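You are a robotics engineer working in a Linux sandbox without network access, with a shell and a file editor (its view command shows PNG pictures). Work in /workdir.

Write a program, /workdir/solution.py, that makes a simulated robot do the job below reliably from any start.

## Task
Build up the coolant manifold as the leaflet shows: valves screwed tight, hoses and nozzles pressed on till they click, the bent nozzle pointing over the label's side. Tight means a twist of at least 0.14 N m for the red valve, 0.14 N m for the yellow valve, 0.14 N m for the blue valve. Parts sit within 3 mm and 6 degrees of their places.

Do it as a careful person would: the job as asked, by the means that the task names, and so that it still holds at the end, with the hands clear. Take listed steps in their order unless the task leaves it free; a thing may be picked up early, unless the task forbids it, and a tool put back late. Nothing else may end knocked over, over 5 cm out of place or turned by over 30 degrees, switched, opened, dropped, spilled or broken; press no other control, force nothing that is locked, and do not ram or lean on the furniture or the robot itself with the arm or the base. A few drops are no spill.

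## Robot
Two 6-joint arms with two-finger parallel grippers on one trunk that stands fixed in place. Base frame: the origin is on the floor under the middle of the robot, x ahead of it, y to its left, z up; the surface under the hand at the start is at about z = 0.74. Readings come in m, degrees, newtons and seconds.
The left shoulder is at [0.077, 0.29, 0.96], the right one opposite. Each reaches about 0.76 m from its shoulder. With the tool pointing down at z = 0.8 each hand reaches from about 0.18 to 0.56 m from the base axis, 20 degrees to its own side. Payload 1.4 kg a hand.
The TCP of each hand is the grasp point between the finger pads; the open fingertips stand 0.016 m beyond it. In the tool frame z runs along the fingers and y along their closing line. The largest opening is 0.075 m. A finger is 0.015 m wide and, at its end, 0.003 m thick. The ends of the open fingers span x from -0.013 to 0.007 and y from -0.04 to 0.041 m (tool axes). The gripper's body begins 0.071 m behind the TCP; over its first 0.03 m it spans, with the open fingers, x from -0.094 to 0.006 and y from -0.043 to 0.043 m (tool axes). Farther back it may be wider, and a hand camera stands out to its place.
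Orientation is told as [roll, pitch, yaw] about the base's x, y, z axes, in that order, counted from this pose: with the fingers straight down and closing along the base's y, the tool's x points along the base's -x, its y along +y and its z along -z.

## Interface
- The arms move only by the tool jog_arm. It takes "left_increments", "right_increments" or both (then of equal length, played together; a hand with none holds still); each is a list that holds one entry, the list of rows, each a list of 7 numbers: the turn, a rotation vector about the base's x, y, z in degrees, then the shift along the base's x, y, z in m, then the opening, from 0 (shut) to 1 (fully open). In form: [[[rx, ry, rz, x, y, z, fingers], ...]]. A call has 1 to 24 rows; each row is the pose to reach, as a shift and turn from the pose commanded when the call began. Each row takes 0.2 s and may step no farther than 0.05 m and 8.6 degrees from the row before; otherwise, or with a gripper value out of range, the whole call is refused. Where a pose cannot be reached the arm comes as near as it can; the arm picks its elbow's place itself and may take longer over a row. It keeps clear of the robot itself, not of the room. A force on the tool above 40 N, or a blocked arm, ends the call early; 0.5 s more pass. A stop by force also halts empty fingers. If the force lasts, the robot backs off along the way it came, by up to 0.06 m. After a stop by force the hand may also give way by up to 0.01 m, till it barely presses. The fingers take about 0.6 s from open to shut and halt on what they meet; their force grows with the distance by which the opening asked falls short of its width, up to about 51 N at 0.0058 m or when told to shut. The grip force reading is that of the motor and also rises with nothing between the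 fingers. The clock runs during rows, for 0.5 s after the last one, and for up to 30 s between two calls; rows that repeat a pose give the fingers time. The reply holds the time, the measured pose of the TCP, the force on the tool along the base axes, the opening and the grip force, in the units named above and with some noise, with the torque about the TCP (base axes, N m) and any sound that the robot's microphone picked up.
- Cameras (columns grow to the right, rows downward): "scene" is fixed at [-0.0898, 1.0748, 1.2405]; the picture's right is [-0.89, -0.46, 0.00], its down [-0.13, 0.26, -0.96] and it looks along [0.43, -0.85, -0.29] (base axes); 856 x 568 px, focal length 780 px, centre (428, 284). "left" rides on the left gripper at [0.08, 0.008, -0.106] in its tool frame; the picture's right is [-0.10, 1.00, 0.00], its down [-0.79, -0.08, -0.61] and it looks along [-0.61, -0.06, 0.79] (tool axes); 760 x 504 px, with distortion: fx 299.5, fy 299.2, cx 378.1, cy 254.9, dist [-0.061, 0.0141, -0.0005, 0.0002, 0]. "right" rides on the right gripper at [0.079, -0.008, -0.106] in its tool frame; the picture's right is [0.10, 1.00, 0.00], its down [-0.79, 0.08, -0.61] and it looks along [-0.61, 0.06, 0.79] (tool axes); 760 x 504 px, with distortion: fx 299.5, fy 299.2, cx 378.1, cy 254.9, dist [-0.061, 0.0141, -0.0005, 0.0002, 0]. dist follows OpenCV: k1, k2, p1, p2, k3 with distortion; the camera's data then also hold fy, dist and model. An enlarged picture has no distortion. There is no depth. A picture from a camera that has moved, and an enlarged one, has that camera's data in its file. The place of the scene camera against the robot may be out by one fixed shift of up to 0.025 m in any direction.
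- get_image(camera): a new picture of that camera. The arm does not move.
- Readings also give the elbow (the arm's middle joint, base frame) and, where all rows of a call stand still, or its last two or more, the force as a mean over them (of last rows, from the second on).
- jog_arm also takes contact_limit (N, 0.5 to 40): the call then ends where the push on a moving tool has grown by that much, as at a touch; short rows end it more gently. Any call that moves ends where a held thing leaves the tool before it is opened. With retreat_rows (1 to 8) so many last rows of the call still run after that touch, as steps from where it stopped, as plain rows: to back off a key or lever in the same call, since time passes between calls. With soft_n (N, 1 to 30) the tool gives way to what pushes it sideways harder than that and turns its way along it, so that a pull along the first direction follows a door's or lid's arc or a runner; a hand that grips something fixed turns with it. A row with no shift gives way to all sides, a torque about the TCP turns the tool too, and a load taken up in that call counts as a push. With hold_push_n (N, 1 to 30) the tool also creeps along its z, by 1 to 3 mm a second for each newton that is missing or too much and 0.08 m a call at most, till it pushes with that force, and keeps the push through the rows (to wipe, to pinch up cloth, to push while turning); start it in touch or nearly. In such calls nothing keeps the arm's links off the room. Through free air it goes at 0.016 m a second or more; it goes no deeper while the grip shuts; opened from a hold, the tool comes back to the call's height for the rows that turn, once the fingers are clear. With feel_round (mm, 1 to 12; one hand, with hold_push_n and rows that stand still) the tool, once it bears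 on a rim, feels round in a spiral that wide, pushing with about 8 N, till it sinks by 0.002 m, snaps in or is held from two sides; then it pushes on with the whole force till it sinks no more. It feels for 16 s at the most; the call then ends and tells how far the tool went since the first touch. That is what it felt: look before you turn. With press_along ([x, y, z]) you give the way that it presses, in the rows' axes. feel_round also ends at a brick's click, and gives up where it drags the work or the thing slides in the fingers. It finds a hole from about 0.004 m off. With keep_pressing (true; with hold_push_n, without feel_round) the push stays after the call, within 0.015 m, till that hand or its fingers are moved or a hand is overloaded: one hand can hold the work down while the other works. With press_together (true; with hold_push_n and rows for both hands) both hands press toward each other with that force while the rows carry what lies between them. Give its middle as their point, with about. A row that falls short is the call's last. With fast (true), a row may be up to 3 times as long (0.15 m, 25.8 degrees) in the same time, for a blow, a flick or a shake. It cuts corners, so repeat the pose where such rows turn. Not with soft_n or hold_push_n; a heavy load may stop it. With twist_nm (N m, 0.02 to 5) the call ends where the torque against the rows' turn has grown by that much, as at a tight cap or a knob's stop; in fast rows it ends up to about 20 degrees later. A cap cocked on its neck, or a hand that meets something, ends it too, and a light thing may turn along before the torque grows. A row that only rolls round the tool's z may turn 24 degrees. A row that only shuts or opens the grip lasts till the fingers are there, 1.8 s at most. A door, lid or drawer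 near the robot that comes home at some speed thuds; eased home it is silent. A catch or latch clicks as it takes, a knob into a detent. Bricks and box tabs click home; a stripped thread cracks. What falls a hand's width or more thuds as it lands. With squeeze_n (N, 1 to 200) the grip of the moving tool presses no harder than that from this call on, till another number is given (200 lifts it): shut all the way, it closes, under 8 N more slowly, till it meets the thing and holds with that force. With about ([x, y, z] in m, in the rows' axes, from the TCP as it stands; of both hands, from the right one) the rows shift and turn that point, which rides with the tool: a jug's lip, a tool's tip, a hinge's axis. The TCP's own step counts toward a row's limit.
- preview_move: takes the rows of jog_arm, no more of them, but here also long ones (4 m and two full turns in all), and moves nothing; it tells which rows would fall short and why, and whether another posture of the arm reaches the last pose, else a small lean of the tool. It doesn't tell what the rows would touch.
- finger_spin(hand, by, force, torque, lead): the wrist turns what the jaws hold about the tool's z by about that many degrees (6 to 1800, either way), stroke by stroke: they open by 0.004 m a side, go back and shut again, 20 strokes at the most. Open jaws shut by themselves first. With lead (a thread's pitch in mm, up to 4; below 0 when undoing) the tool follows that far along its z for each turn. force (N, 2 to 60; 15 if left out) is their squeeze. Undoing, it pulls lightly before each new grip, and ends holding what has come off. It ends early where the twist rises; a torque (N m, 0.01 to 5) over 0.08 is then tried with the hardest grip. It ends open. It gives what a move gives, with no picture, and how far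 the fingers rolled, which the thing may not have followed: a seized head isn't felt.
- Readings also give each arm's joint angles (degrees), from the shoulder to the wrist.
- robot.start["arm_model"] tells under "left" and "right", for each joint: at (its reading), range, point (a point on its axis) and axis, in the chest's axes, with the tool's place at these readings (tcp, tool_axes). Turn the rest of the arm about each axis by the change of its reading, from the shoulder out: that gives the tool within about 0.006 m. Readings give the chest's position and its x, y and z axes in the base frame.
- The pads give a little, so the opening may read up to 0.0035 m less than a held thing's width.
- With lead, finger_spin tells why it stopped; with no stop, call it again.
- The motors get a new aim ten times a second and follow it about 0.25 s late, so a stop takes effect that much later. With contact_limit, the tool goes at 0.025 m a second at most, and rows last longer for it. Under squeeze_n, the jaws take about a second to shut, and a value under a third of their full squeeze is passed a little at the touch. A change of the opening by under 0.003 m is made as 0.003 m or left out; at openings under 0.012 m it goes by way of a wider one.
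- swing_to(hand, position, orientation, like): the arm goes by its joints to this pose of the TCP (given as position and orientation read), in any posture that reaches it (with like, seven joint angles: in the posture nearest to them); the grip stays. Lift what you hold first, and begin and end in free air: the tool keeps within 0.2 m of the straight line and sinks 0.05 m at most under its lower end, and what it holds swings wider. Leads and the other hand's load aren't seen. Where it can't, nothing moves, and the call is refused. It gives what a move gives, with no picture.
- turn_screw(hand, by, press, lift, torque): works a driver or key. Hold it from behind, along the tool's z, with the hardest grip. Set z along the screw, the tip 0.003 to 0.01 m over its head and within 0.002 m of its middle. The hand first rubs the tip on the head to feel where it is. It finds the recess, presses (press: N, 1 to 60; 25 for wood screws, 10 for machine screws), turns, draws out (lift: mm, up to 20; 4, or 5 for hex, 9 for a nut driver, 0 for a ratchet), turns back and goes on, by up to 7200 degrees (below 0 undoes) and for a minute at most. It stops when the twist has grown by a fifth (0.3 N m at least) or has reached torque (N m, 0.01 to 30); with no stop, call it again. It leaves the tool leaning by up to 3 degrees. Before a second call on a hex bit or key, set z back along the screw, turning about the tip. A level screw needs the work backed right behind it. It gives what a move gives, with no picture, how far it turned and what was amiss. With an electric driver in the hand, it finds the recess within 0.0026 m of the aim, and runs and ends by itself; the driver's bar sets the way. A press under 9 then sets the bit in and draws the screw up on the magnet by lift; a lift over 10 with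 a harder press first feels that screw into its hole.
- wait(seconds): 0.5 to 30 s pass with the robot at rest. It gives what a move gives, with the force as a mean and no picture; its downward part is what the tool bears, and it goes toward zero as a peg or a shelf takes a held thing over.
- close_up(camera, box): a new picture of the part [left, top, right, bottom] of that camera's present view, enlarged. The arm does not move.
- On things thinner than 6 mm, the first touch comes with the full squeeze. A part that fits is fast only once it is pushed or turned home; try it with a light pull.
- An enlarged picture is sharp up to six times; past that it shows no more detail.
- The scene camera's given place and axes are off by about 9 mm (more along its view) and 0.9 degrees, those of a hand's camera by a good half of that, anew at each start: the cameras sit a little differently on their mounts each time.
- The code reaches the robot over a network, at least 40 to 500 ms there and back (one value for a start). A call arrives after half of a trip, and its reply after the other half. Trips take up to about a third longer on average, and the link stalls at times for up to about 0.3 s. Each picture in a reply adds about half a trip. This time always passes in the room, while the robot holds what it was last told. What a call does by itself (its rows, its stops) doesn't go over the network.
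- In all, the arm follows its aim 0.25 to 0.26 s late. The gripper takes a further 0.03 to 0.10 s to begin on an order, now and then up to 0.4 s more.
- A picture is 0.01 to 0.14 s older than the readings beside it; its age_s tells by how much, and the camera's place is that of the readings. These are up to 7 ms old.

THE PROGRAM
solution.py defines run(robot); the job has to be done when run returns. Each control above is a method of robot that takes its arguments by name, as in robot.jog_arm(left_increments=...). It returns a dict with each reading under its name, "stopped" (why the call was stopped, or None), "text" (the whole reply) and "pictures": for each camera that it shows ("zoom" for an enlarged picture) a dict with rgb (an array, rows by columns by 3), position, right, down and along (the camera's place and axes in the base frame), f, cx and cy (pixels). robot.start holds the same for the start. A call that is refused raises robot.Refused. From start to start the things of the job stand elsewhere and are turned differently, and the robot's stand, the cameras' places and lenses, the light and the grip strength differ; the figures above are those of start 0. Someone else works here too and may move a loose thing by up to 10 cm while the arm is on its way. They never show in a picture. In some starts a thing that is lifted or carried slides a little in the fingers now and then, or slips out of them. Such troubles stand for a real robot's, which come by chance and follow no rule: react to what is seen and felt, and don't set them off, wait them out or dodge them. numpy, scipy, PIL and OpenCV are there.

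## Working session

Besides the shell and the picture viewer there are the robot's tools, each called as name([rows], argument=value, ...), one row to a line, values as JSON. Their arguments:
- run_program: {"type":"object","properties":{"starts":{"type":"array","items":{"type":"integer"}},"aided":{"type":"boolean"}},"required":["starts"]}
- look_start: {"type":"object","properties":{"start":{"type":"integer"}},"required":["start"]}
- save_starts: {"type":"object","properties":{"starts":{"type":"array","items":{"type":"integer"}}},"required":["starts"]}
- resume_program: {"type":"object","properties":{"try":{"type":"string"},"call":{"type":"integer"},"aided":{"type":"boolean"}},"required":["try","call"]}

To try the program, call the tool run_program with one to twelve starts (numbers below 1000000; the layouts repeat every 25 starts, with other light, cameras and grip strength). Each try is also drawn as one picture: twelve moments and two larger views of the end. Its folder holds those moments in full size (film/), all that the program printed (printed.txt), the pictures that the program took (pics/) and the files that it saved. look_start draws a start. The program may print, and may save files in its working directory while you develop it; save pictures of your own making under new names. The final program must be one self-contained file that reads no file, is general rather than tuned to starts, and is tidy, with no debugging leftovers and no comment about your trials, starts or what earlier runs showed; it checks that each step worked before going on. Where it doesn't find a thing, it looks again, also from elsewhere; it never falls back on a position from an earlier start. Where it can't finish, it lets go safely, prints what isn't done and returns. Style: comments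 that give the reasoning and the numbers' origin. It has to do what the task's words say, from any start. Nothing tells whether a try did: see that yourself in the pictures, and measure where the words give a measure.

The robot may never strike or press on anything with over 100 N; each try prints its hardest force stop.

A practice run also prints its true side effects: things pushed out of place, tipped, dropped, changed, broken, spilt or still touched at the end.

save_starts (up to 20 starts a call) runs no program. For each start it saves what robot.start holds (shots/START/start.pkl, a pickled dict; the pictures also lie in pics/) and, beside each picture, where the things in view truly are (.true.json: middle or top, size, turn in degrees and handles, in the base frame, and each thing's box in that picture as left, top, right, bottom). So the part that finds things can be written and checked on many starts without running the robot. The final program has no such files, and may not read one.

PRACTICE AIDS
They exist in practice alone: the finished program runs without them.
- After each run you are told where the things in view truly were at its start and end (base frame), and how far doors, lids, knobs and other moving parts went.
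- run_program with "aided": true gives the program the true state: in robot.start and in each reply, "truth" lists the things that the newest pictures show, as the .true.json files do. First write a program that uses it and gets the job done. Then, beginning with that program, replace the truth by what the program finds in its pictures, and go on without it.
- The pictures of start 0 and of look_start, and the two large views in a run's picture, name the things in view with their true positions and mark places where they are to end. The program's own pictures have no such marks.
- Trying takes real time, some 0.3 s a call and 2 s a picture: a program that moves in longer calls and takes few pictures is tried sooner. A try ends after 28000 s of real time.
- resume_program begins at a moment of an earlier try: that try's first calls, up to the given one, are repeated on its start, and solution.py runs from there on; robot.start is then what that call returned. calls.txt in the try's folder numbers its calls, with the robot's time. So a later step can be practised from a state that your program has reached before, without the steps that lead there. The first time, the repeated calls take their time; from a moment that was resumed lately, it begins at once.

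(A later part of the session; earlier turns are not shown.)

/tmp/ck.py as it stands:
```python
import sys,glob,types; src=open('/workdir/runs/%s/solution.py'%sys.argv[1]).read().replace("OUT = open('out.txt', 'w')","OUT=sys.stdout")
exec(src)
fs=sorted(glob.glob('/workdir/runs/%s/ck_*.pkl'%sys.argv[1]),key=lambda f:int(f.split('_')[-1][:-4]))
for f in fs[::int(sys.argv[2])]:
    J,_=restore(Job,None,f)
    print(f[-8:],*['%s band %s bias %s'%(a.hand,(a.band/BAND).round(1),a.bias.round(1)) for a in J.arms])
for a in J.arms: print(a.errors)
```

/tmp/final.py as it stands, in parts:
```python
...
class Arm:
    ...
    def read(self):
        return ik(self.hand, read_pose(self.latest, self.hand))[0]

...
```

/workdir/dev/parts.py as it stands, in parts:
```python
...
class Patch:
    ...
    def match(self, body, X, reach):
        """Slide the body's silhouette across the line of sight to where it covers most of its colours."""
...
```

```bash
cd /workdir/dev; cat job.py; cat dry.py; cat f.sh; cat ck.py
```

```text
from plan import *
#BEGIN

# ---- Looking -------------------------------------------------------------------------------------------------------------

# Out to the side and high up, clear of the bench and of the other arm's work (left arm; the right one is mirrored).
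PARK = np.array([35.0, 0.0, 100.0, 70.0, 0.0, 0.0])
# Places, headings and leans of the left hand from which its half of the bench shows in overlapping pictures. They lie
# 0.2 m or more over the bench, and short of the leaflets at the back.
SURVEY = [((0.25, 0.40, 0.97), 10, 0), ((0.44, 0.38, 1.00), 5, 16), ((0.54, 0.30, 1.02), 0, 30),
          ((0.50, 0.07, 1.01), -15, 31), ((0.40, 0.06, 0.97), -10, 14), ((0.28, 0.08, 0.96), -25, 0)]
# What is not found is sought again with those places shifted, and the headings turned, by these amounts.
ELSEWHERE = [((0, 0, 0), 0), ((-0.02, 0.07, 0.01), 15), ((-0.04, -0.05, 0.02), -15)]
RING_POINTS = np.vstack([points for points, _ in RINGS])


def reaches(view, X, *first):
    """How far (pixels) to seek edges in each round of a fit: these millimetres first, then ever less."""
    return [max(3, round(mm * view.f[0] / X[2, 3] / 1000)) for mm in (*first, 2, 1.2, 0.7, 0.4, 0)]


def align(view, hidden, body, X):
    """Fit something that stands about where X has it, starting both there and from where its colours match best."""
    starts = X, Patch(view, X[:3, 3], hidden).match(body, X, 6)[1]
    return max((fit(view, hidden, body, start, spread(0.8, 0.003), reaches(view, X, 3), X) for start in starts),
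               key=lambda tried: tried[2])


def mouth_turn(view, X):
    """A spout that points at the camera hardly shows in the outline, but its mouth does: a dark spot 4.8 mm across in
    the blue. Gives the turn from X that this spot tells, or 0 if it is not in sight."""
    blue = view.map('blue') > 0.5
    _, labels, stats, centres = cv2.connectedComponentsWithStats((~blue).astype(np.uint8), connectivity=4)
    eye, per_mm = inv(X), view.f[0] / X[2, 3] / 1000
    for k in np.flatnonzero((stats[:, 4] > 4 * per_mm ** 2) & (stats[:, 4] < 35 * per_mm ** 2)):
        ray = eye[:3, :3] @ view.ray(centres[k])
        x, y, _ = 1000 * eye[:3, 3] + ray * (SPOUT_HEIGHT - 1000 * eye[2, 3]) / ray[2]
        if abs(np.hypot(x, y) - SPOUT_LENGTH) < 4 and view.rgb[labels == k, 2].mean() < 0.6 * view.rgb[blue, 2].mean():
            return np.degrees(np.arctan2(-y, -x))
    return 0.0


def viewpoints(arm, attempt):
    side, (shift, turn) = SIDE[arm.hand], ELSEWHERE[attempt % len(ELSEWHERE)]
    return [pose(aiming((heading + turn) * side, lean), np.add(p, shift) * [1, side, 1]) for p, heading, lean in SURVEY]


class Eyes:
    """Moving the arms about the bench, and measuring with their cameras."""

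    def __init__(self, robot):
        self.latest = dict(robot.start)
        self.arms = []
        self.arms += [Arm(robot, hand, self.latest, self.arms) for hand in SIDE]
        self.calibration = Calibration(self.arms)
        self.world = World(self.calibration)
        self.last_seen, self.lost, self.fast = {}, set(KINDS), set()
        # For each part, how often it has been laid aside, missed by the fingers, and sought in vain.
        self.laid, self.missed, self.vain = (dict.fromkeys(KINDS, 0) for _ in range(3))

    def route(self, arm, q):
        """A way to q with room for the hand and its load; empty fingers may be anywhere between shut and open."""
        balls = [padded(hand_balls(gap)) for gap in ([arm.gap] if arm.load else {0.01, arm.gap, arm.opening * 0.075})]
        return self.world.route(arm, q, np.vstack(balls + ([balls_of(arm.load, arm.hold)] if arm.load else [])))

    def park(self, arm):
        home = PARK * [SIDE[arm.hand], 1, 1, 1, 1, 1]
        if np.abs(arm.q - home).max() > 12:
            arm.follow(self.route(arm, home) if self.calibration.place is not None else [home])

    def travel(self, arm, T, hold=2):
        """Go to this pose round all that is known to be in the way, with the other arm parked. Friction leaves a free arm
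        under 10 mm short; one that stays 20 mm off after three goes has met something."""
        self.park(self.arms[arm is self.arms[0]])
        q = arm.joints(T)
        for metres, degrees in ((0.007, 2), (0.012, 3.5), (0.02, 6)):
            arm.follow(self.route(arm, q), hold=hold)
            self.check_load(arm)
            if near(arm.tool, arm.fk(q), metres, degrees):
                return
            note('travel missed', arm.q - q, arm.force)
            arm.anchored = False
        self.world.blocked.append(T)
        arm.follow(self.world.rise(arm, arm.q, hand_balls(arm.gap)))
        raise Trouble('the %s arm does not get through' % arm.hand)

    def check_load(self, arm):
        """Every part is 6 mm thick or more wherever it is held, so shut fingers are empty."""
        if arm.load and arm.gap < 0.003:
            kind, arm.load = arm.load, None
            self.last_seen[kind] = arm.tool[:3, 3]
            self.lose(kind, 'is not in the fingers')

    def lose(self, kind, how):
        """The part has to be sought; till it is found, its old place still counts as taken."""
        self.lost.add(kind)
        self.fast.discard(kind)
        self.laid[kind] = 0
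        raise Trouble('the %s %s' % (kind.name, how))

    def calibrate(self, arm):
        """Five enlarged pictures of the rings, from postures as unlike each other as can be, which tells the joints' errors
        apart. They are picked from random ones that keep the hand 0.19 m over the bench."""
        rng, n = np.random.default_rng(0), 4000
        R = (turned(UP, rng.uniform(-80, 80, n)) @ turned([1.0, 0, 0], rng.uniform(-35, 35, n))
             @ turned([0, -1.0, 0], rng.uniform(-10, 60, n)) @ DOWN)
        camera = self.world.manifold[:3, 3] + 0.035 * UP - (R @ unit([-0.25, 0, 1])) * rng.uniform(0.24, 0.34, (n, 1))
        T = pose(R, camera - R @ arm.mount[:3, 3])
        q, margin = arm.ik(T)
        q = q[(margin > 12) & (q[:, 2] > 45) & (T[:, 2, 3] > 0.93) & (camera[:, 2] > 0.92) & (T[:, 0, 3] > 0.27)]
        used = [sighting[0] for sighting in self.calibration.sightings[arm]] + [arm.q]
        for _ in range(5):
            used.append(q[norm(q[:, None] - np.array(used), axis=2).min(1).argmax()])
        for q in sorted(used[-5:], key=lambda q: q[5]):
            arm.follow([q], hold=3)
            border = 0.03 if len(self.calibration.sightings[arm]) < 3 else 0.015
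            view = arm.look(apply(self.world.manifold, RING_POINTS), border)
            rings = find_rings(view)
            if rings:
                self.calibration.add(view, *rings)

    def overlook(self, arm, attempt):
        """Pictures of this arm's half of the bench; those that show the rings go into the calibration."""
        self.park(self.arms[arm is self.arms[0]])
        views = []
        for T in viewpoints(arm, attempt):
            arm.follow([ik(arm.hand, T)[0]], hold=3)
            views.append(arm.look())
            rings = find_rings(views[-1])
            if rings:
                self.calibration.add(views[-1], *rings)
        arm.tips = find_tips(views)
        return views

    def survey(self):
        """Each arm looks over its half of the bench and measures its own errors; then the parts and all else are mapped."""
        views, waiting = [], list(self.arms)
        self.park(self.arms[0])
        for attempt, arm in itertools.product(range(len(ELSEWHERE)), self.arms):
            if arm in waiting:
                views += self.overlook(arm, attempt)
                if self.calibration.place is not None:
                    self.calibrate(arm)
                if len(self.calibration.sightings[arm]) >= 4:
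                    waiting.remove(arm)
        if waiting:
            raise Trouble('the %s hand\'s camera does not find the manifold' % waiting[0].hand)
        self.take_stock(views)

    def fixed_mask(self, view, pixels=2):
        """The pixels of the manifold and of what is built on it."""
        return grown(silhouette(view, self.world.fixed_body(), inv(view.camera) @ self.world.manifold), pixels)

    def note_place(self, kind, T):
        """Enter where a part is: standing on its seat, or loose."""
        world, own = self.world, inv(self.world.manifold) @ T
        for places in (world.loose, world.placed):
            places.pop(kind, None)
        if norm(own[:3, 3] - resting(kind)[:3, 3]) < 0.009 and own[2, 2] > 0.9:
            world.placed[kind] = resting(kind, turn_of(own))
        else:
            world.loose[kind] = T
        self.last_seen[kind] = apply(T, kind.middle)
        self.lost.discard(kind)
        self.vain[kind] = 0

    def take_stock(self, views):
        """Find the parts; whatever else hides the bench is clutter."""
        for kind, seen in find_parts([(view, view.hidden | self.fixed_mask(view)) for view in views], KINDS).items():
            self.note_place(kind, seen.pose)
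        for view in views:
            known = self.fixed_mask(view, 0)
            for kind, T in self.world.loose.items():
                known |= silhouette(view, kind.body, inv(view.camera) @ T)
            self.world.clutter.add(view, grown(known, 3) | grown(view.hidden, 3))

    def mistaken(self, seen):
        """Whether this is where another part of that colour is known to lie; parts are 22 mm thick."""
        return any(norm(apply(T, other.middle) - seen.middle) < 0.018 for other, T in self.world.loose.items()
                   if other is not seen.kind and other.colour == seen.kind.colour and other not in self.lost)

    def search(self, kind):
        """Look for a part that is not where it was, first near that place and then all over the bench; it may also have
        stayed on its seat. It takes two pictures, and a reading that explains half a nozzle's pixels (80)."""
        spot, views = self.last_seen.setdefault(kind, self.world.manifold[:3, 3]), []
        alike = [other for other in KINDS if other.colour == kind.colour and other not in self.world.built]
        seats = {kind: [self.world.manifold @ resting(kind, turn) for turn in range(0, 1 if kind.round else 360, 30)]}
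        for arm in sorted(self.arms, key=lambda arm: -SIDE[arm.hand] * spot[1]):
            arm.opening = 1.0
            poses = [shifted(T, 0.03 * UP) for T in viewpoints(arm, self.vain[kind])]
            for T in sorted(poses, key=lambda T: -unit(apply(inv(T @ arm.mount), spot)) @ unit([0, -0.25, 1])):
                self.travel(arm, T, hold=3)
                view = arm.look()
                views.append((view, view.hidden | self.fixed_mask(view)))
                show('search', view, [], views[-1][1])
                seen = find_parts(views, alike, seats).get(kind) if len(views) > 1 else None
                if seen and seen.good and seen.support > 80 and (len(views) > 8 or not self.mistaken(seen)):
                    note('found', kind.name, 1000 * seen.middle, 1000 * (seen.middle - spot), np.round([seen.cover, seen.edges, seen.support], 2))
                    self.note_place(kind, seen.pose)
                    return self.world.clutter.forget(apply(seen.pose, kind.points))
        self.vain[kind] += 1
        raise Trouble('the %s is nowhere to be seen' % kind.name)

    def sight(self, arm, kind):
        """Measure a loose part in an enlarged picture of where it should be; gives whether that worked. If its place is in
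        plain view and the part is not there, someone has moved it, or it has rolled."""
        T = self.world.loose[kind]
        view = arm.look(apply(T, kind.points), 0.018)
        hidden, middle = view.hidden | self.fixed_mask(view), apply(inv(view.camera) @ T, kind.middle)
        for other, place in self.world.loose.items():
            X = inv(view.camera) @ place
            if other is not kind and (other.colour == kind.colour or apply(X, other.middle)[2] < middle[2] - 0.025):
                hidden |= silhouette(view, other.body, X)
        visible = Patch(view, middle, hidden).judge(kind.body, inv(view.camera) @ T)[2]
        if visible < 0.25:
            note('sight', kind.name, 'hidden')
            return False
        starts = inv(view.camera) @ T, Patch(view, middle, hidden).slide(kind, T, 10)[1]
        seen = max((refine(kind, view, X, hidden, [4, 4, 10], [0.005, 0.005, 0.0025], first=5) for X in starts),
                   key=lambda seen: seen.merit)
        # After a poor fit, and for a nozzle that may have rocked over, all ways of lying get their chance.
        if min(seen.cover, seen.edges) < 0.7 or not kind.round:
            note('doubt', np.round([seen.cover, seen.edges, seen.visible], 2))
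            others = identify(view, view.project(middle), [kind], hidden)
            seen = max([seen, *others, refine(kind, view, seen.X, hidden, 12, first=5)], key=lambda seen: seen.merit)
        show('sight', view, [(kind.body, seen.X)], hidden)
        note('sight', kind.name, seen.good, np.round([seen.cover, seen.edges, seen.visible], 2), np.round(1000 * (seen.middle - apply(T, kind.middle)), 1), 'tilt', round(np.degrees(np.arccos(seen.pose[2, 2]))), 'z', round(1000 * seen.middle[2], 1))
        if seen.good and not self.mistaken(seen):
            self.note_place(kind, seen.pose)
        elif visible > 0.5:
            self.lose(kind, 'is not where it was')
        return seen.good

    def feel(self, arm, view, hidden=0, again=False):
        """Measure how the part sits in the fingers, which hold its axis in the plane midway between them. The first
        picture, over the plain bench, is the surest; later ones only follow a slide or a turn between the pads."""
        kind, H = arm.load, arm.hold
        if not again:
            into_plane = Rotation.align_vectors([H[:3, 2] * [1, 0, 1]], [H[:3, 2]])[0].as_matrix()
            H = pose(into_plane @ H[:3, :3], H[:3, 3] * [1, 0, 1])
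        across, pad, zero = H[1, :3], apply(inv(H), [PAD, 0, 0.004]), np.zeros(3)
        depth = np.cross(across, UP)
        # Its freedoms, per degree and mm: a turn between the pads, about its axis and out of their plane; three shifts.
        ways = np.array([np.radians(np.r_[axis, np.cross(pad, axis)]) for axis in (across, UP, depth)]
                        + [np.r_[zero, axis] / 1000 for axis in (UP, depth, across)])
        free = np.array([1, 0.01 if kind.round else 1, 1, 1, 1, 1])
        wide, narrow = free * [5, 6, 1, 3, 3, 0.7], free * [1.5, 0.5, 0.03, 2, 0.15, 0.02]
        starts = [(swing, slide, wide) for swing, slide in ((0, 0), (-12, 0), (12, 0), (0, -6), (0, 6), (-25, 0), (25, 0))]
        hidden = silhouette(view, gripper(view.gap, 0.5), inv(arm.mount)) | hidden
        best = None
        for swing, slide, sigma in [(0, 0, narrow)] * again + starts:
            X = nudge(inv(arm.mount) @ H, swing * ways[0] + slide * ways[3])
            tried = fit(view, hidden, kind.body, X, (ways.T * sigma ** 2) @ ways, reaches(view, X, 4, 3))
            best = tried if best is None or tried[2] > best[2] + (0.25 if again else 0.08) else best
            if best[2] > (0.4 if again else 0.8):
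                break
        X, _, share = best
        show('held', view, [(kind.body, X)], hidden)
        note('held', kind.name, round(share, 2), np.round(np.linalg.solve(ways.T, departure(H, arm.mount @ X)), 1), 'gap', arm.gap)
        if share > 0.4:
            arm.hold = arm.mount @ X
        elif not again:
            raise Trouble('the %s sits oddly in the fingers' % kind.name)

    def locate(self, view, M, kind, hidden):
        """The manifold's pose as this picture shows it round the part's seat, starting from M."""
        centre = seat_of(kind)
        X = inv(view.camera) @ M @ centre
        body = placed([piece for piece in self.world.fixed_body() if piece[1]], inv(centre))
        X1, _, share = align(view, hidden, body, X)
        show('seat', view, [(body, X1)], hidden)
        note('  seat', round(share, 2), np.round(1000 * departure(X, X1), 1))
        return view.camera @ X1 @ inv(centre) if share > 0.4 else M

    def aim(self, arm, M, apart=True):
        """One enlarged picture of the held part and of what it goes onto, so that the arm's errors cancel between them."""
        kind = arm.load
        target = apply(M @ seat_of(kind), lathe([(-25, 16), (10, 16)], 8))
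        view = arm.look(np.vstack([target, apply(arm.tool @ arm.hold, kind.points)]), 0.008)
        if apart:
            self.feel(arm, view, grown(silhouette(view, self.world.fixed_body(), inv(view.camera) @ M), 5), again=True)
        held = silhouette(view, kind.body, inv(arm.mount) @ arm.hold)
        return self.locate(view, M, kind, grown(view.hidden | held, 3))

    def nearer_columns(self, view, M, kind):
        """The pixels of the fitted parts that stand nearer to the camera than this one; all stand in a row along y."""
        X = inv(view.camera) @ M
        away = {other: abs(inv(X)[1, 3] - seat_of(other)[1, 3]) for other in KINDS}
        nearer = [piece for other, T in self.world.built.items() if away[other] < away[kind]
                  for piece in placed(other.body, T)]
        return grown(silhouette(view, nearer, X), 6)

    def gauge(self, arm, kind, M):
        """Measure a part that stands on its seat and is not yet done; returns the manifold's pose as this arm sees it."""
        guess = self.world.placed[kind]
        view = arm.look(np.vstack([apply(M @ guess, kind.points), apply(M @ guess, lathe([(-20, 16)], 8))]), 0.008)
        whole = placed([piece for piece in self.world.fixed_body() if piece[1]], inv(guess)) + kind.body
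        X = inv(view.camera) @ M @ guess
        X = align(view, view.hidden, whole, X)[0]
        M = self.locate(view, view.camera @ X @ inv(guess), kind, grown(view.hidden | silhouette(view, kind.body, X), 5))
        # A part that has clicked stands true; one that merely rests there may lean by some degrees.
        X, hidden = inv(view.camera) @ M @ guess, view.hidden | self.nearer_columns(view, M, kind)
        lean, off = (1, 0.0007) if kind in self.fast else (3, 0.0015)
        prior = spread([lean, lean, 0.01 if kind.round else 12], [off, off, 0.003])
        starts = [pose(p=dz * UP) for dz in (0, -0.002, 0.002)] if kind.round else about_z([0, -7, 7, -20, 20])
        X, _, share = max((fit(view, hidden, kind.body, X @ start, prior, reaches(view, X, 3)) for start in starts),
                          key=lambda tried: tried[2])
        if kind is NOZZLES[2]:
            note('  mouth', mouth_turn(view, X))
            X = X @ about_z(mouth_turn(view, X))
        _, cover, visible = Patch(view, X[:3, 3], hidden).judge(kind.body, X)
        show('gauge', view, [(kind.body, X)], hidden)
        if visible < 0.15:
            raise Trouble('the %s cannot be seen from here' % kind.name)
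        # In the fingers' shade a part shows less of its colour and of its edges, but an empty seat shows next to none.
        if share < 0.28 or cover < 0.15 or share + cover < 0.72:
            note('gauge failed', share, cover)
            self.lose(kind, 'no longer stands on its seat')
        # Distances along the line of sight are the least sure, so the part is moved along it onto the seat's axis.
        T, eye = inv(M) @ view.camera @ X, apply(inv(M), view.camera[:3, 3])
        sight, off = apply(T, kind.middle) - eye, T[:3, 3] - seat_of(kind)[:3, 3]
        T = self.world.placed[kind] = shifted(T, -sight * (off[:2] @ sight[:2]) / (sight[:2] @ sight[:2] + 0.02 ** 2))
        note('gauge', np.round([share, cover, visible], 2), np.round(1000 * off, 1), np.round(1000 * (T[:3, 3] - seat_of(kind)[:3, 3]), 1), 'tilt', round(np.degrees(np.arccos(min(1, T[2, 2]))), 1), 'turn', round(turn_of(T), 1))
        return M
"""Kinematic dry run of the whole job from the saved surveys: vision is replaced by the believed poses."""
import sys,pickle,time,traceback; sys.path.insert(0,'/workdir/dev')
import job,hands,core,plan
from hands import *
job.Job=job.Eyes
VERB='-v' in sys.argv
LOG=[]
class Dry:
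    class Refused(Exception): pass
    def __init__(s,J): s.J=J; s.t=0; s.calls=0; s.worst=(1,''); s.cmd={}; s.events=[]
    def reply(s,**k):
        s.calls+=1; return dict(stopped=None,heard='',text='',time=s.t,**k)
    def swing_to(s,hand,position,orientation,like):
        s.cmd[hand]=pose(Rotation.from_euler('xyz',orientation,degrees=True).as_matrix()@DOWN,position); s.t+=1; return s.reply()
    def jog_arm(s,**kw):
        hand=[h for h in SIDE if h+'_increments' in kw][0]; arm=[a for a in s.J.arms if a.hand==hand][0]
        rows=np.array(kw[hand+'_increments'][0]); assert 1<=len(rows)<=24, len(rows)
        prev=np.zeros(7)
        for x in rows:
            assert np.linalg.norm(x[3:6]-prev[3:6])<=0.05 and np.linalg.norm(rotvec(rot(x[:3])@rot(prev[:3]).T))<=8.6; assert 0<=x[6]<=1; prev=x
        s.t+=0.2*len(rows)+1.0
        T0=s.cmd[hand]; P=pose(rot(rows[:,:3])@T0[:3,:3],T0[:3,3]+rows[:,3:6]); s.cmd[hand]=P[-1]
        fn=[f.name for f in traceback.extract_stack() if f.filename.endswith(('hands.py','job.py'))]
        r={}; heard=''
        read=arm.read; reads=[]
        if 'press' in fn: heard='snap'; reads=[read]
        else:
            for q in ik(hand,P)[0]:
                middle,band=arm.friction(read); read=np.clip(read,q-middle-band,q-middle+band); reads.append(read)
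        T=fk(hand,reads[-1])[0]
        r[hand+'_position']=list(T[:3,3]); r[hand+'_orientation']=list(Rotation.from_matrix(T[:3,:3]@DOWN).as_euler('xyz',degrees=True))
        gap=r[hand+'_finger_gap']=max(x[6]*0.075,0.021)
        r[hand+'_force']=[0,0,0]; w=s.J.world
        tight=any((T_-seat_of(k))[2,3]<0.0005 for k,T_ in w.placed.items())
        r[hand+'_torque']=[0,0,0.4 if tight else 0.05]
        tools=arm.fk(true_joints(np.array(reads),arm.way,arm.errors))
        near=[k for k,T_ in list(w.loose.items())+[(k,w.manifold@T_) for k,T_ in {**w.placed,**w.built}.items()] if fn[-1] not in('travel','park') and np.linalg.norm(apply(T_,k.middle)-tools[:,:3,3],axis=1).min()<0.035 and (k is s.kind or k in column_of(s.kind))]
        room=w.clearance(arm,tools,hand_balls(gap),near,floor=False).min()
        if room<0.002: s.events.append('%s/%s %.0f'%(s.kind.name,'.'.join(fn[-2:]),1000*room))
        out=s.reply(**r); out['heard']=heard; return out
def getJ(s):
    J=pickle.load(open(f'/tmp/J{s}.pkl','rb'))
    J.world.loose={[k for k in KINDS if k.name==kk.name][0]:T for kk,T in J.world.loose.items()}
    J.__class__=hands.Job; J.world.placed={}; J.world.blocked=[]; J.lost=set(); J.missed=dict.fromkeys(KINDS,0); J.vain=dict.fromkeys(KINDS,0); J.fast=set(); J.laid=dict.fromkeys(KINDS,0); J.last_seen={k:apply(T,k.middle) for k,T in J.world.loose.items()}
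    D=Dry(J); J.latest={}; D.kind=KINDS[0]
    for a in J.arms:
        a.both=J.arms; a.anchored=True; a.robot,a.latest,a.load,a.hold,a.clicked=D,J.latest,None,None,False
        q=PARK*[SIDE[a.hand],1,1,1,1,1]; T=fk(a.hand,q)[0]; a.command=q; D.cmd[a.hand]=T; a.opening=1.0
        J.latest.update({a.hand+'_joint angles':[0]*7,a.hand+'_position':list(T[:3,3]),a.hand+'_orientation':list(Rotation.from_matrix(T[:3,:3]@DOWN).as_euler('xyz',degrees=True)),a.hand+'_finger_gap':0.075,a.hand+'_force':[0,0,0],'stopped':None,'time':0})
    return J,D
def note(*a):
    LOG.append(a)
    if VERB and not str(a[0]).startswith('  '): print('[%d %.0f]'%(D.calls,D.t),*a)
core.lag=lambda *a:None
for m in (job,hands,core): m.note=note; m.show=m.peek=lambda *a:None; m.checkpoint=lambda *a,**k:None; m.STATE=dict(n=0); m.print=lambda *a:None
def look(s,*a,**k): s.robot.t+=0.4; s.robot.calls+=1
Arm.look=look
def sight(s,arm,kind): arm.look(); return True
Eyes.sight=sight
Eyes.feel=lambda s,*a,**k:None
def aim(s,arm,M,apart=True): arm.look(); return M
Eyes.aim=aim
def gauge(s,arm,kind,M): arm.look(); return M
Eyes.gauge=gauge
def search(s,kind): raise Trouble('search '+kind.name)
Eyes.search=search
_pick=Hands.pick
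def pick(s,kind,*a): D.kind=kind; return _pick(s,kind,*a)
Hands.pick=pick
_adv=hands.Job.advance
def adv(s,kind,*a): D.kind=kind; return _adv(s,kind,*a)
hands.Job.advance=adv
if __name__=='__main__':
  np.set_printoptions(precision=2,suppress=True,linewidth=200)
  for s in [int(a) for a in sys.argv[1:] if a[0]!='-']:
    J,D=getJ(s); LOG.clear(); t0=time.time(); res='ok'
    try: J.build(); J.wind_up()
    except Trouble as e: res=str(e)
    except Exception: res=' | '.join(traceback.format_exc().splitlines()[-4:])
    c=lambda w:sum(a[0]==w for a in LOG)
    print('L%d'%s,res,'cpu %.0f sim %.0f calls %d'%(time.time()-t0,D.t,D.calls),'lays',c('lay'),'above',c('above'),'early',[a[1] for a in LOG if a[0]=='early'],'risky',['%s %.0f s%d'%(a[1],a[4],a[8]) for a in LOG if a[0]=='pick' and abs(a[8])>15],
          'trouble',sorted({str(a[1]) for a in LOG if a[0]=='TROUBLE'}),'touch',sorted(set(D.events))[:8],flush=True)
#!/bin/bash
# f.sh RUN PATTERN BEFORE AFTER [all]
if [ -n "$5" ]; then cat /workdir/runs/$1/out.txt; else grep -v "^\[[0-9]* [0-9]*s\]   " /workdir/runs/$1/out.txt; fi | cut -c1-175 | grep -B$3 -A$4 -m1 "$2"; echo
"""Load the present build and a checkpoint, for planning offline."""
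import os,sys
os.chdir('/tmp')
exec(compile(open('/workdir/solution.py').read(),'solution.py','exec'))
def load(run,n): return restore(Job,None,'/workdir/runs/%s/ck_%03d.pkl'%(run,n))[0]
```

```bash
cd /workdir; ls runs | tail -40 | tr '\n' ' '; cat > /tmp/pickstat.py <<'E'
import glob,re,sys
import numpy as np
rows=[]
for d in sorted(glob.glob('/workdir/runs/0[56]*_start*')):
    n=int(d.split('/')[-1][:3])
    if n<55: continue
    try: L=open(d+'/out.txt').read().split('\n')
    except: continue
    L=[re.sub(r'^\[\d+ \d+s\] ','',l) for l in L]
    nxt=None
    for i,l in enumerate(L):
        if l.startswith('next '): nxt=l
        if l.startswith('early '): nxt=l
        if l.startswith('pick '):
            m=re.match(r'pick (.*) (left|right) cost ([\d.]+) gap [\d.]+ slant (-?\d+) lean (\d+) skew (\d+)',l)
            if not m: continue
            out='?'
            for k in L[i+1:]:
                if k.startswith('TROUBLE'): out=k[8:]; break
                if k.startswith('lay '): out='lay'; break
                if k.startswith('  in?'): out='put'; break
            rows.append((m[1],float(m[3]),int(m[4]),int(m[5]),int(m[6]),out,nxt,d.split('/')[-1]))
print(len(rows))
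for lo,hi in ((0,6),(6,9),(9,12),(12,14),(14,16),(16,18),(18,20),(20,25),(25,99)):
    r=[x for x in rows if lo<=x[1]<hi]
    ok=[x for x in r if x[5] in('lay','put')]
    print(lo,hi,len(r),'put',sum(x[5]=='put' for x in r),'lay',sum(x[5]=='lay' for x in r),'bad',len(r)-len(ok))
for x in sorted(rows,key=lambda x:x[1]):
    if x[5] not in('lay','put'): print(x)
E
python3 /tmp/pickstat.py
```

```text
055_start304 056_start403 056_start405 056_start406 056_start408 056_start409 056_start412 056_start414 056_start418 057_start412 058_start414 060_start600 060_start601 060_start604 060_start610 060_start613 060_start616 060_start622 060_start623 061_start610 062_start613 063_start604 064_start602 064_start605 064_start609 064_start619 064_start620 064_start629 064_start635 064_start638 065_start701 065_start703 065_start704 065_start708 065_start712 065_start714 065_start722 065_start723 066_start722 067_start722 497
0 6 347 put 186 lay 148 bad 13
6 9 63 put 52 lay 7 bad 4
9 12 39 put 26 lay 11 bad 2
12 14 15 put 8 lay 7 bad 0
14 16 10 put 4 lay 6 bad 0
16 18 5 put 1 lay 3 bad 1
18 20 5 put 1 lay 0 bad 4
20 25 7 put 3 lay 2 bad 2
25 99 6 put 1 lay 1 bad 4
('short hose', 1.6, 0, 50, 0, 'the short hose is not in the fingers', 'next short hose 1.7 0.4', '056_start405')
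('medium hose', 1.9, 0, 55, 0, 'the medium hose is not in the fingers', 'next medium hose 1.7 0.2', '065_start722')
('short hose', 2.1, 0, 55, 0, 'the short hose is not in the fingers', 'next short hose 1.6 0.4', '064_start638')
('red valve', 2.5, 0, 60, 0, 'the red valve is not in the fingers', 'next red valve 2.3 0.6', '064_start620')
('red valve', 2.6, 0, 60, 0, 'the red valve is not in the fingers', 'next red valve 2.6 0.6', '064_start638')
('medium hose', 2.9, -6, 150, 0, 'there is no room to lay the medium hose down', 'next medium hose None 1.2', '060_start604')
('jet nozzle', 3.5, 0, 65, 0, 'the jet nozzle is not in the fingers', 'next jet nozzle 3.4 0.7', '056_start405')
('red valve', 3.6, 0, 60, 0, 'the red valve is not in the fingers', 'next red valve 3.1 0.6', '065_start714')
('medium hose', 3.6, 0, 125, 0, 'the fingers missed the medium hose', 'early medium hose 4.504485841384204 16.16044692768549', '065_start722')
('yellow valve', 3.8, 0, 60, 0, 'the yellow valve sits oddly in the fingers', 'next yellow valve 2.4 0.6', '064_start638')
('jet nozzle', 4.2, 0, 65, 0, 'the jet nozzle is not in the fingers', 'next jet nozzle 3.0 0.7', '064_start635')
('blue valve', 4.7, 0, 60, 0, 'the blue valve is not in the fingers', 'next blue valve 4.4 0.6', '060_start622')
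('jet nozzle', 5.6, -6, 75, 0, 'the jet nozzle sits oddly in the fingers', 'next jet nozzle 5.5 0.7', '065_start701')
('bent nozzle', 7.7, -18, 125, 0, 'the fingers missed the bent nozzle', 'next bent nozzle None 4.5', '060_start600')
('fan nozzle', 8.1, -6, 80, 0, 'the fan nozzle is not in the fingers', 'next fan nozzle 11.3 0.7', '064_start619')
('bent nozzle', 8.5, 12, 75, 0, 'the bent nozzle sits oddly in the fingers', 'next bent nozzle 8.4 0.5', '064_start635')
('bent nozzle', 8.9, 12, 75, 0, 'the bent nozzle sits oddly in the fingers', 'next bent nozzle 9.1 0.5', '065_start708')
('bent nozzle', 9.0, 12, 75, 0, 'the bent nozzle sits oddly in the fingers', 'next bent nozzle 8.6 0.5', '056_start418')
('fan nozzle', 9.0, 6, 80, 0, 'the fan nozzle is not in the fingers', 'next fan nozzle 11.9 0.7', '065_start722')
('short hose', 17.5, -24, 60, 0, 'the fingers missed the short hose', 'next short hose 15.4 0.5', '064_start620')
('bent nozzle', 18.2, 18, 65, 0, 'the bent nozzle sits oddly in the fingers', 'next bent nozzle 16.2 0.5', '065_start708')
('bent nozzle', 19.1, 12, 75, 0, 'the bent nozzle cannot be fitted as it is held', 'next bent nozzle 12.5 1.2', '065_start712')
('jet nozzle', 19.4, -23, 62, 15, 'the fingers missed the jet nozzle', 'next jet nozzle None 21.7', '056_start409')
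('jet nozzle', 19.4, 12, 140, 30, 'the fingers missed the jet nozzle', 'next jet nozzle None 17.4', '065_start723')
('jet nozzle', 21.8, 17, 138, 30, 'the fingers missed the jet nozzle', 'next jet nozzle None 18.7', '056_start409')
('short hose', 22.6, 18, 70, 0, 'the fingers missed the short hose', 'next short hose 16.8 3.4', '065_start714')
('jet nozzle', 25.4, 23, 55, 0, 'the fingers missed the jet nozzle', 'next jet nozzle None 26.2', '060_start610')
('jet nozzle', 26.2, 23, 55, 0, 'the fingers missed the jet nozzle', 'next jet nozzle None 29.6', '060_start610')
('jet nozzle', 29.7, 23, 55, 0, 'the fingers missed the jet nozzle', 'next jet nozzle None 21.5', '060_start610')
('short hose', 42.2, -36, 60, 0, 'the short hose is not in the fingers', 'next short hose 50.5 24.8', '065_start714')
```

```bash
cd /workdir; for d in runs/0[56]*_start*; do grep -v "^\[[0-9]* [0-9]*s\]   " $d/out.txt 2>/dev/null | grep -E "^\[[0-9]+ [0-9]+s\] (next|drag|pick|TROUBLE|found|lay )" | grep -A4 -B1 "\] drag" | cut -c1-140 | sed "s|^|$(basename $d) |"; done | head -120
```

```text
061_start610 [509 1038s] drag jet nozzle right 10.7 [-49.81 -14.94   0.  ] q [  0.  87.  45. -18. -15.  84.]
061_start610 [523 1052s] drag jet nozzle right 4.0 [-59.55  -7.32   0.  ] q [  2.  74.  62. -12.  -4.  87.]
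061_start610 [535 1064s] next jet nozzle None 2.8
061_start610 [537 1070s] pick jet nozzle right cost 3.0 gap 0.036 slant 0 lean 65 skew 0 q [ 9. 65. 61. 17. 11. 14.]
061_start610 [545 1083s] lay jet nozzle [ 420.   -320.    748.36] heading -105 q [-13.  36. 113.  29. -40. -87.]
061_start610 [552 1098s] next jet nozzle 3.0 0.7
062_start613 [415 884s] drag medium hose right 30.8 [-11.92  -1.37   0.  ] q [ -2.  84.  40.   0.  -7. -95.]
062_start613 [429 896s] drag medium hose right 25.3 [-11.93  -1.3    0.  ] q [ -3.  81.  45.  -3.  -7. -95.]
062_start613 [444 910s] drag medium hose right 23.9 [-11.92  -1.35   0.  ] q [ -2.  80.  50.  -5.  -7. -95.]
062_start613 [458 922s] drag medium hose right 18.5 [-26.86  -7.91   0.  ] q [  -4.   82.   42.    6.  -16. -103.]
062_start613 [470 932s] next medium hose None 28.9
062_start613 [472 936s] drag medium hose right 18.9 [-27.83  -3.07   0.  ] q [ -2.  77.  51.  -0.  -7. -95.]
062_start613 [480 947s] next medium hose None 21.6
062_start613 [482 950s] drag medium hose right 17.1 [-26.85  -7.95   0.  ] q [  -4.   77.   51.    1.  -16. -103.]
062_start613 [489 961s] next medium hose None 16.6
062_start613 [491 966s] pick medium hose right cost 15.9 gap 0.036 slant -24 lean 50 skew 0 q [ -2.  76.  45.  14.  -3. -38.]
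062_start613 [502 982s] lay medium hose [ 390.   -320.    751.01] heading 105 q [ 12.  27. 132.  13.  39.  86.]
062_start613 [509 998s] next medium hose 1.5 0.2
064_start609 [481 913s] next jet nozzle None 21.7
064_start609 [483 920s] drag jet nozzle right 3.9 [-59.62   6.7    0.  ] q [ 11.  78.  59. -16.  15. -81.]
064_start609 [490 930s] next jet nozzle 22.4 10.2
064_start609 [492 936s] pick jet nozzle right cost 10.8 gap 0.059 slant 0 lean 100 skew 0 q [ 7. 76. 44. 17. 19. 20.]
064_start609 [500 949s] lay jet nozzle [ 330.   -280.    748.36] heading -90 q [  3.  29. 125.  24.  -4.  -7.]
064_start609 [507 962s] next jet nozzle 3.3 0.7
064_start619 [571 1157s] next fan nozzle None None
064_start619 [576 1168s] drag fan nozzle right 25.1 [-25.55 -11.45   0.  ] q [  3.  97.  29. -17. -20. -97.]
064_start619 [583 1179s] next fan nozzle None 33.9
064_start619 [585 1182s] drag fan nozzle right 10.2 [-47.67 -20.76   0.  ] q [  3.  91.  38. -16. -19. -98.]
064_start619 [591 1193s] next fan nozzle None 8.8
064_start619 [593 1198s] pick fan nozzle right cost 9.2 gap 0.036 slant -17 lean 55 skew 0 q [  0.  78.  46.   6. -17. -37.]
064_start619 [606 1218s] lay fan nozzle [ 420.   -240.    751.95] heading 120 q [ 25.  39. 116.  24.  49.  84.]
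064_start619 [613 1234s] next fan nozzle 11.3 0.7
064_start635 [541 1080s] next jet nozzle None 20.3
064_start635 [544 1089s] drag jet nozzle right 10.9 [-49.82 -14.89   0.  ] q [ -0.  87.  45. -19. -15.  84.]
064_start635 [550 1099s] next jet nozzle None 10.2
064_start635 [554 1108s] pick jet nozzle right cost 10.8 gap 0.036 slant 17 lean 60 skew 0 q [ 6. 70. 57.  6.  7. 30.]
064_start635 [566 1128s] lay jet nozzle [ 420.   -320.    748.34] heading -105 q [-16.  38. 113.  30. -44. -92.]
064_start635 [574 1145s] next jet nozzle 3.0 0.7
065_start714 [434 1041s] next short hose 69.1 26.1
065_start714 [436 1054s] drag short hose right 33.3 [-12.     0.01   0.  ] q [ 30.  69.  66.  -3.  23. -70.]
065_start714 [442 1066s] next short hose 63.4 25.5
065_start714 [444 1075s] drag short hose right 24.4 [-12.    -0.07   0.  ] q [ 30.  69.  63.   4.  22. -69.]
065_start714 [451 1089s] next short hose 55.9 13.0
065_start714 [455 1098s] pick short hose right cost 15.9 gap 0.036 slant -24 lean 65 skew 0 q [ 21.  70.  49.  29. -12. -66.]
065_start714 [471 1126s] lay short hose [300.   -40.   751.62] heading -60 q [ 43.  37. 109.  34. -25. -76.]
065_start714 [478 1147s] next short hose 1.8 0.4
```

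```bash
cd /workdir/dev; cat core.py
```

```text
from shapes import *
#BEGIN

# ---- Driving a soft arm --------------------------------------------------------------------------------------------------

# A joint is a spring behind dry friction: it moves only once its command leads it by BAND degrees, and by DRAG more for
# each N m of weight that it carries; the middle of that band shifts by BIAS for each N m. These come from the
# differences between commands and readings. STIFFNESS (N m a degree) is the reckoned torque over that difference.
BAND = np.array([0.37, 0.42, 0.45, 1.15, 1.15, 0.9])
DRAG = np.array([0, 0.15, 0.125, 0, 0, 0])
BIAS = np.array([0, -0.025, -0.035, 0, -0.15, 0])
STIFFNESS = np.radians([80, 80, 80, 10, 10, 10])
# A link lies off its motor's reading: by SAG degrees for each N m over a middling load, by SLACK to the side on which
# the weight pulls, and by PLAY behind the way that it last went. These, and the links' masses (kg), are fitted to what
# the hand cameras show of fixed things from many postures.
SAG, MIDDLING_LOAD = np.array([0, 0.06, 0.04, 0.2, 0.16, 0]), np.array([0, 4, 3, 0.5, 0, 0])
SLACK = np.array([0, 0, 0, 0.09, 0.13, 0])
PLAY = 0.09
MASSES = (0.6, 1.0, 0.4, 0.9)
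# Every choice of joints that move while the others stay still.
SUBSETS = np.array(list(itertools.product((0, 1), repeat=6)), float)


class Trouble(Exception):
    """A step did not work; the job goes on from what is then seen and felt."""


def rows_between(T0, poses):
    """The turns and shifts from T0 to these poses, as jog_arm takes them."""
    return np.concatenate([rotvec(poses[:, :3, :3] @ T0[:3, :3].T), poses[:, :3, 3] - T0[:3, 3]], 1)


def subdivide(hand, qs, step, turn):
    """Fill in joint angles between these, till the tool moves and turns by less than so much from one to the next."""
    out = [qs[0]]
    for a, b in zip(qs[:-1], qs[1:]):
        n = 1
        while True:
            Q = a + np.linspace(0, 1, n + 1)[:, None] * (b - a)
            P = fk(hand, Q)[0]
            over = max(norm(np.diff(P[:, :3, 3], axis=0), axis=1).max() / step,
                       norm(rotvec(P[1:, :3, :3] @ np.swapaxes(P[:-1, :3, :3], 1, 2)), axis=1).max() / turn)
            if over < 1:
                break
            n = max(n + 1, int(n * over))
        out += list(Q[1:])
    return np.array(out)


def camera_pose(data):
    """A camera's axes come rounded, so they are made square again."""
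    u, _, v = np.linalg.svd(np.array([data['right'], data['down'], data['along']]).T)
    return pose(u @ v, data['position'])


class View(Picture):
    """A picture of a hand's camera, with the arm's state when it was taken. The camera's place is worked out anew at each
    use, so that it gains from all that is learnt about the arm later."""

    def __init__(self, arm, data):
        super().__init__(data, arm.cast)
        self.arm, self.gap, self.way = arm, arm.gap, arm.way
        self.read = ik(arm.hand, camera_pose(data) @ inv(arm.read_mount))[0]

    @property
    def tool(self):
        return true_tool(self.arm.hand, true_joints(self.read, self.way, self.arm.errors), self.arm.errors)

    @property
    def camera(self):
        return self.tool @ self.arm.mount

    @property
    def hidden(self):
        """The pixels of the hand itself, with a wider border till the fingertips have been found in the picture."""
        return silhouette(self, gripper(self.gap, 2.0 if self.arm.tips is not None else 5.0), inv(self.arm.mount))

    def onto(self, uv, z):
        """Where the rays through these pixels meet the level z."""
        C = self.camera
        d = self.ray(uv) @ C[:3, :3].T
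        return C[:3, 3] + d * ((z - C[2, 3]) / np.minimum(d[..., 2], -0.02))[..., None]


def jacobian(q):
    """Axes and places of the six joints, and the places of the four links' weights; places are told from the TCP."""
    T, elbow, wrist = fk('left', q)
    a = np.radians(q)
    out = np.stack([np.cos(a[..., 0]), np.sin(a[..., 0]), 0 * a[..., 0]], -1)
    across, pitch = np.cross(UP, out), a[..., 1:4].sum(-1, keepdims=True)
    shoulder = SHOULDER['left'] + SHOULDER_OUT * out
    hand, centre = (T[..., :3, 3] + T[..., :3, :3] @ p for p in (WRIST_IN_TOOL, [-0.035, 0, -0.1]))
    axes = np.stack([UP + 0 * out, across, across, across, np.cos(pitch) * out - np.sin(pitch) * UP, T[..., :3, 2]], -2)
    places = np.stack([shoulder - SHOULDER_OUT * out, shoulder, elbow, wrist, hand, hand], -2)
    weights = np.stack([(shoulder + elbow) / 2, (elbow + wrist) / 2, (wrist + hand) / 2, centre], -2)
    return axes, places - T[..., None, :3, 3], weights - T[..., None, :3, 3]


def gravity(q):
    """The torque (N m) of the links' weight about each joint."""
    axes, places, weights = jacobian(q)
    arms = np.cross(weights[..., None, :, :] - places[..., None, :], -UP)
    carried = np.arange(4) >= np.array([0, 0, 1, 2, 3, 3])[:, None]
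    return 9.81 * (np.einsum('...jkc,...jc->...jk', arms, axes) * carried * MASSES).sum(-1)


def yielding(q, lever):
    """For a newton pressed down at this offset from the TCP: the joints' give in degrees, and that point's in mm."""
    axes, places, _ = jacobian(q)
    torque = -np.cross(axes, lever[..., None, :] - places) @ UP
    return torque / STIFFNESS, 1000 * np.radians(torque ** 2 / STIFFNESS).sum(-1)


def true_joints(read, way, errors):
    """The links' angles for these readings. An arm's 15 fixed errors are: six offsets of the readings (degrees), a turn
    (degrees) and a shift (mm) of the camera on its mount, and a shift of the whole arm (mm)."""
    load = gravity(read)
    return read + errors[:6] + SAG * (load - MIDDLING_LOAD) + SLACK * np.tanh(load / 0.1) - PLAY * way


def true_tool(hand, q, errors):
    return shifted(fk(hand, q)[0], errors[12:] / 1000)


def true_mount(read_mount, errors):
    return read_mount @ pose(rot(errors[6:9]), errors[9:12] / 1000)


class Arm:
    """One arm. It knows its joints three ways: as commanded, as read, and as they truly are (q, and the tool's pose). load
    is the kind of part that it holds, and hold that part's pose in the tool frame."""

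    def __init__(self, robot, hand, latest, both):
        self.robot, self.hand, self.latest, self.both = robot, hand, latest, both
        first = robot.start['pictures'][hand]
        self.read_mount = inv(read_pose(robot.start, hand)) @ camera_pose(first)
        self.cast = colour_cast(first['rgb'])
        self.lens = Picture(first, self.cast)
        self.errors, self.tips = np.zeros(15), None
        self.opening, self.command, self.anchored, self.clicked = 1.0, self.read, False, False
        self.load = self.hold = None
        self.band, self.bias = BAND.copy(), np.zeros(6)

    def call(self, name, **arguments):
        """After a refusal, a stop or a row out of reach, the commanded poses are known only roughly."""
        try:
            reply = getattr(self.robot, name)(**arguments)
        except self.robot.Refused as refusal:
            self.command, self.anchored = self.read, False
            raise Trouble('%s was refused (%s)' % (name, refusal)) from refusal
        self.latest.update(reply)
        self.clicked |= any(sound in str(reply.get('heard')) for sound in ('snap', 'click'))
        if reply['stopped'] or 'out of reach' in reply['text']:
            note('STOP', reply['stopped'] or 'out of reach', self.read.round())
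            for arm in self.both:
                arm.command, arm.anchored = arm.read, False
        return reply

    @property
    def read(self):
        return ik(self.hand, read_pose(self.latest, self.hand))[0]

    @property
    def q(self):
        return true_joints(self.read, self.way, self.errors)

    def friction(self, q):
        """The middle and the half width of the band within which the command moves without moving the joint."""
        load = gravity(q)
        return self.bias + BIAS * load, self.band + DRAG * np.abs(load)

    @property
    def way(self):
        """For each joint, where the command lies in the band: 1 or -1 if it was last driven up or down."""
        read = self.read
        middle, band = self.friction(read)
        return np.clip((self.command - read - middle) / band, -1, 1)

    @property
    def tool(self):
        return self.fk(self.q)

    def fk(self, q):
        return true_tool(self.hand, q, self.errors)

    def ik(self, T, elbow=FORE_BEND):
        q, margin = ik(self.hand, shifted(T, -self.errors[12:] / 1000), elbow)
        read = q - self.errors[:6]
        return q, np.minimum(margin, np.minimum(read - LIMITS[:, 0], LIMITS[:, 1] - read).min(-1))

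    def joints(self, T, point=np.zeros(3), elbow=0.0):
        """Joint angles for T. Where the wrist is at its limit the tool leans, but this point of it still gets there;
        where the elbow would be straighter than it may, the tool stays short of T, toward the shoulder."""
        low, high = LIMITS[:, 0] + 2 + np.maximum(self.errors[:6], 0), LIMITS[:, 1] - 2 + np.minimum(self.errors[:6], 0)
        goal = apply(T, point)
        for _ in range(8):
            wanted = self.ik(T, max(elbow, low[2]))[0]
            q = np.clip(wanted, low, high)
            if np.abs(q - wanted).max() < 0.01:
                break
            T = shifted(self.fk(q), goal - apply(self.fk(q), point))
        return q

    @property
    def mount(self):
        return true_mount(self.read_mount, self.errors)

    @property
    def gap(self):
        return self.latest[self.hand + '_finger_gap']

    @property
    def force(self):
        return np.array(self.latest[self.hand + '_force'])

    def anchor(self):
        """Rows count from the last command. Where that is in doubt, swing to the present pose, which is given outright. If
        that is refused, the readings have to do till the next move."""
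        if not self.anchored:
            q = np.clip(self.read + self.friction(self.read)[0], *LIMITS.T)
            T = fk(self.hand, q)[0]
            angles = Rotation.from_matrix(T[:3, :3] @ DOWN).as_euler('xyz', degrees=True)
            try:
                reply = self.call('swing_to', hand=self.hand, position=T[:3, 3].tolist(), orientation=angles.tolist(),
                                  like=robot_joints(self.hand, q))
            except Trouble:
                note('swing refused')
                return
            if not reply['stopped']:
                self.command, self.anchored = q, True

    def play(self, commands, step=0.045, first=0, hold=0, **options):
        """Send a path of joint commands as rows, just within jog_arm's 0.05 m, 8.6 degrees and 24 rows; first and hold are
        rows that stand still before and after it. Returns whether all rows ran as told."""
        self.anchor()
        commands = np.clip(commands, LIMITS[:, 0] + 0.5, LIMITS[:, 1] - 0.5)
        path = subdivide(self.hand, [self.command] + list(commands), step, 8.2)
        path = np.concatenate([path[:1]] * first + [path] + [path[-1:]] * hold)
        poses = fk(self.hand, path)[0]
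        for k in range(0, len(poses) - 1, 24):
            rows = [[*map(float, row), float(self.opening)] for row in rows_between(poses[k], poses[k + 1:k + 25])]
            self.command = path[k + len(rows)]
            reply = self.call('jog_arm', **{self.hand + '_increments': [rows]}, **options)
            lag(self, path[k + len(rows)], reply)
            if reply['stopped'] or 'out of reach' in reply['text']:
                return False
        return True

    def follow(self, qs, **options):
        """Take the true joints through these angles; each command leads by the friction that it has to overcome."""
        self.anchor()
        start, read, way = self.q, self.read, self.way
        at, lead, commands = start, self.command - read, []
        for q in qs:
            moves = np.abs(q - at) > 0.03
            wanted = np.where(moves, np.sign(q - at), way)
            middle, band = self.friction(q)
            # A joint that goes on a short way keeps the lead that it has, which is surer than the model's.
            anew = moves & ((wanted * way < 0.6) | (np.abs(q - start) > 3) | (np.abs(lead - middle) > 2 * band))
            lead, at, way = np.where(anew, middle + wanted * band, lead), np.where(moves, q, at), wanted
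            commands.append(at - (true_joints(at - self.errors[:6], way, self.errors) - at + self.errors[:6]) + lead)
        done = self.play(commands, **options)
        # The lead with which the joints have come to rest mends the model of their friction, by 15 % each time.
        miss = self.command - self.read - middle - way * band
        if done and self.anchored and options.get('hold') and np.abs(miss).max() < 1.2:
            miss = miss * (moves & (np.abs(at - start) > 1))
            self.bias = self.bias + 0.15 * miss
            self.band = np.clip(self.band + 0.15 * way * miss, 0.4 * BAND, 1.8 * BAND)
        return done

    def line(self, T, step=0.02, **options):
        """Take the tool straight to T."""
        return self.follow([self.joints(P) for P in between(self.tool, T, step)], **options)

    def nearest(self, T, point=np.zeros(3), give=0.05):
        """Joint angles that bring this point of the tool to where T has it. A joint that has to turn back lands
        0.22 degrees off, one that goes on 0.07, so joints stay still where a small turn of the tool does as well
        (a turn counts as the way it makes at a lever of give)."""
        q, tool = self.q, self.tool
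        axes, places, _ = jacobian(q)
        J = np.radians(np.c_[np.cross(axes, tool[:3, :3] @ point - places), give * axes]).T
        exact = self.joints(T, point) - q
        moves = (np.linalg.pinv(J * SUBSETS[:, None]) @ (J @ exact)) * SUBSETS
        scatter = np.where(np.sign(moves) * self.way > 0.6, 0.07, 0.22) * SUBSETS
        off = departure(self.fk(q + exact) @ pose(p=point), self.fk(q + moves) @ pose(p=point))
        cost = off ** 2 @ np.repeat([give ** 2, 1], 3) + scatter ** 2 @ (J ** 2).sum(0)
        return q + moves[cost.argmin()]

    def miss(self, T, point=np.zeros(3)):
        """How far this point of the tool is from where T has it."""
        return apply(self.tool, point) - apply(T, point)

    def settle(self, T, tolerance, tries, point=np.zeros(3)):
        """Go the short way to T, and on till the readings agree."""
        for _ in range(tries):
            q = self.nearest(T, point)
            askew = np.degrees(norm(departure(T, self.tool)[:3]))
            if norm(self.miss(T, point)) < tolerance and askew < 1.7 or np.abs(q - self.q).max() < 0.03:
                break
            steps = 1 + int(norm(self.miss(T, point)) / 0.012)
            self.follow(np.linspace(self.q, q, steps + 1)[1:], hold=2)

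    def bearing(self, T, point):
        """A function that gives the command under which this point of the tool, held at T, presses down with a force. Each
        joint is wound up by its own share, so the push is straight down, and the tool keeps its lean."""
        q = self.ik(T)[0]
        per_newton = yielding(q, T[:3, :3] @ point)[0]
        middle, band = self.friction(q)
        rest = q - (self.q - self.read) + middle
        friction = np.sign(per_newton) * band * np.minimum(1, np.abs(per_newton) / 0.1)
        return lambda force: rest + np.sign(force) * friction + force * per_newton

    def relax(self):
        """Take back whatever the command presses with, so that the hand stays put when it lets go."""
        self.play([self.read + self.friction(self.read)[0]])

    def twist(self, point):
        """The torque that the tool meets about the vertical through this point."""
        return (np.array(self.latest[self.hand + '_torque']) + np.cross(self.tool[:3, 3] - point, self.force))[2]

    def grip(self, gap, rows=1, **options):
        """Open or shut to this gap, with the arm at rest."""
        self.opening = min(1.0, gap / 0.075)
        self.anchor()
        return self.play([self.command] * rows, **options)

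    def look(self, points=None, border=0.01):
        """The whole picture, or an enlargement (sharp up to six times) of the part of it that holds these points."""
        if points is None:
            return View(self, self.call('get_image', camera=self.hand)['pictures'][self.hand])
        P = apply(inv(self.tool @ self.mount), points)
        depth = np.maximum(P[:, 2:], 0.02)
        uv, room = P[:, :2] / depth * self.lens.f + self.lens.centre, border / depth * self.lens.f
        low, high = (uv - room).min(0), (uv + room).max(0)
        half = self.lens.size / 2 * np.clip(((high - low) / self.lens.size).max(), 1 / 6, 1)
        middle = np.clip((low + high) / 2, half, self.lens.size - half)
        box = [int(v) for v in np.r_[middle - half, middle + half]]
        return View(self, self.call('close_up', camera=self.hand, box=box)['pictures']['zoom'])
```

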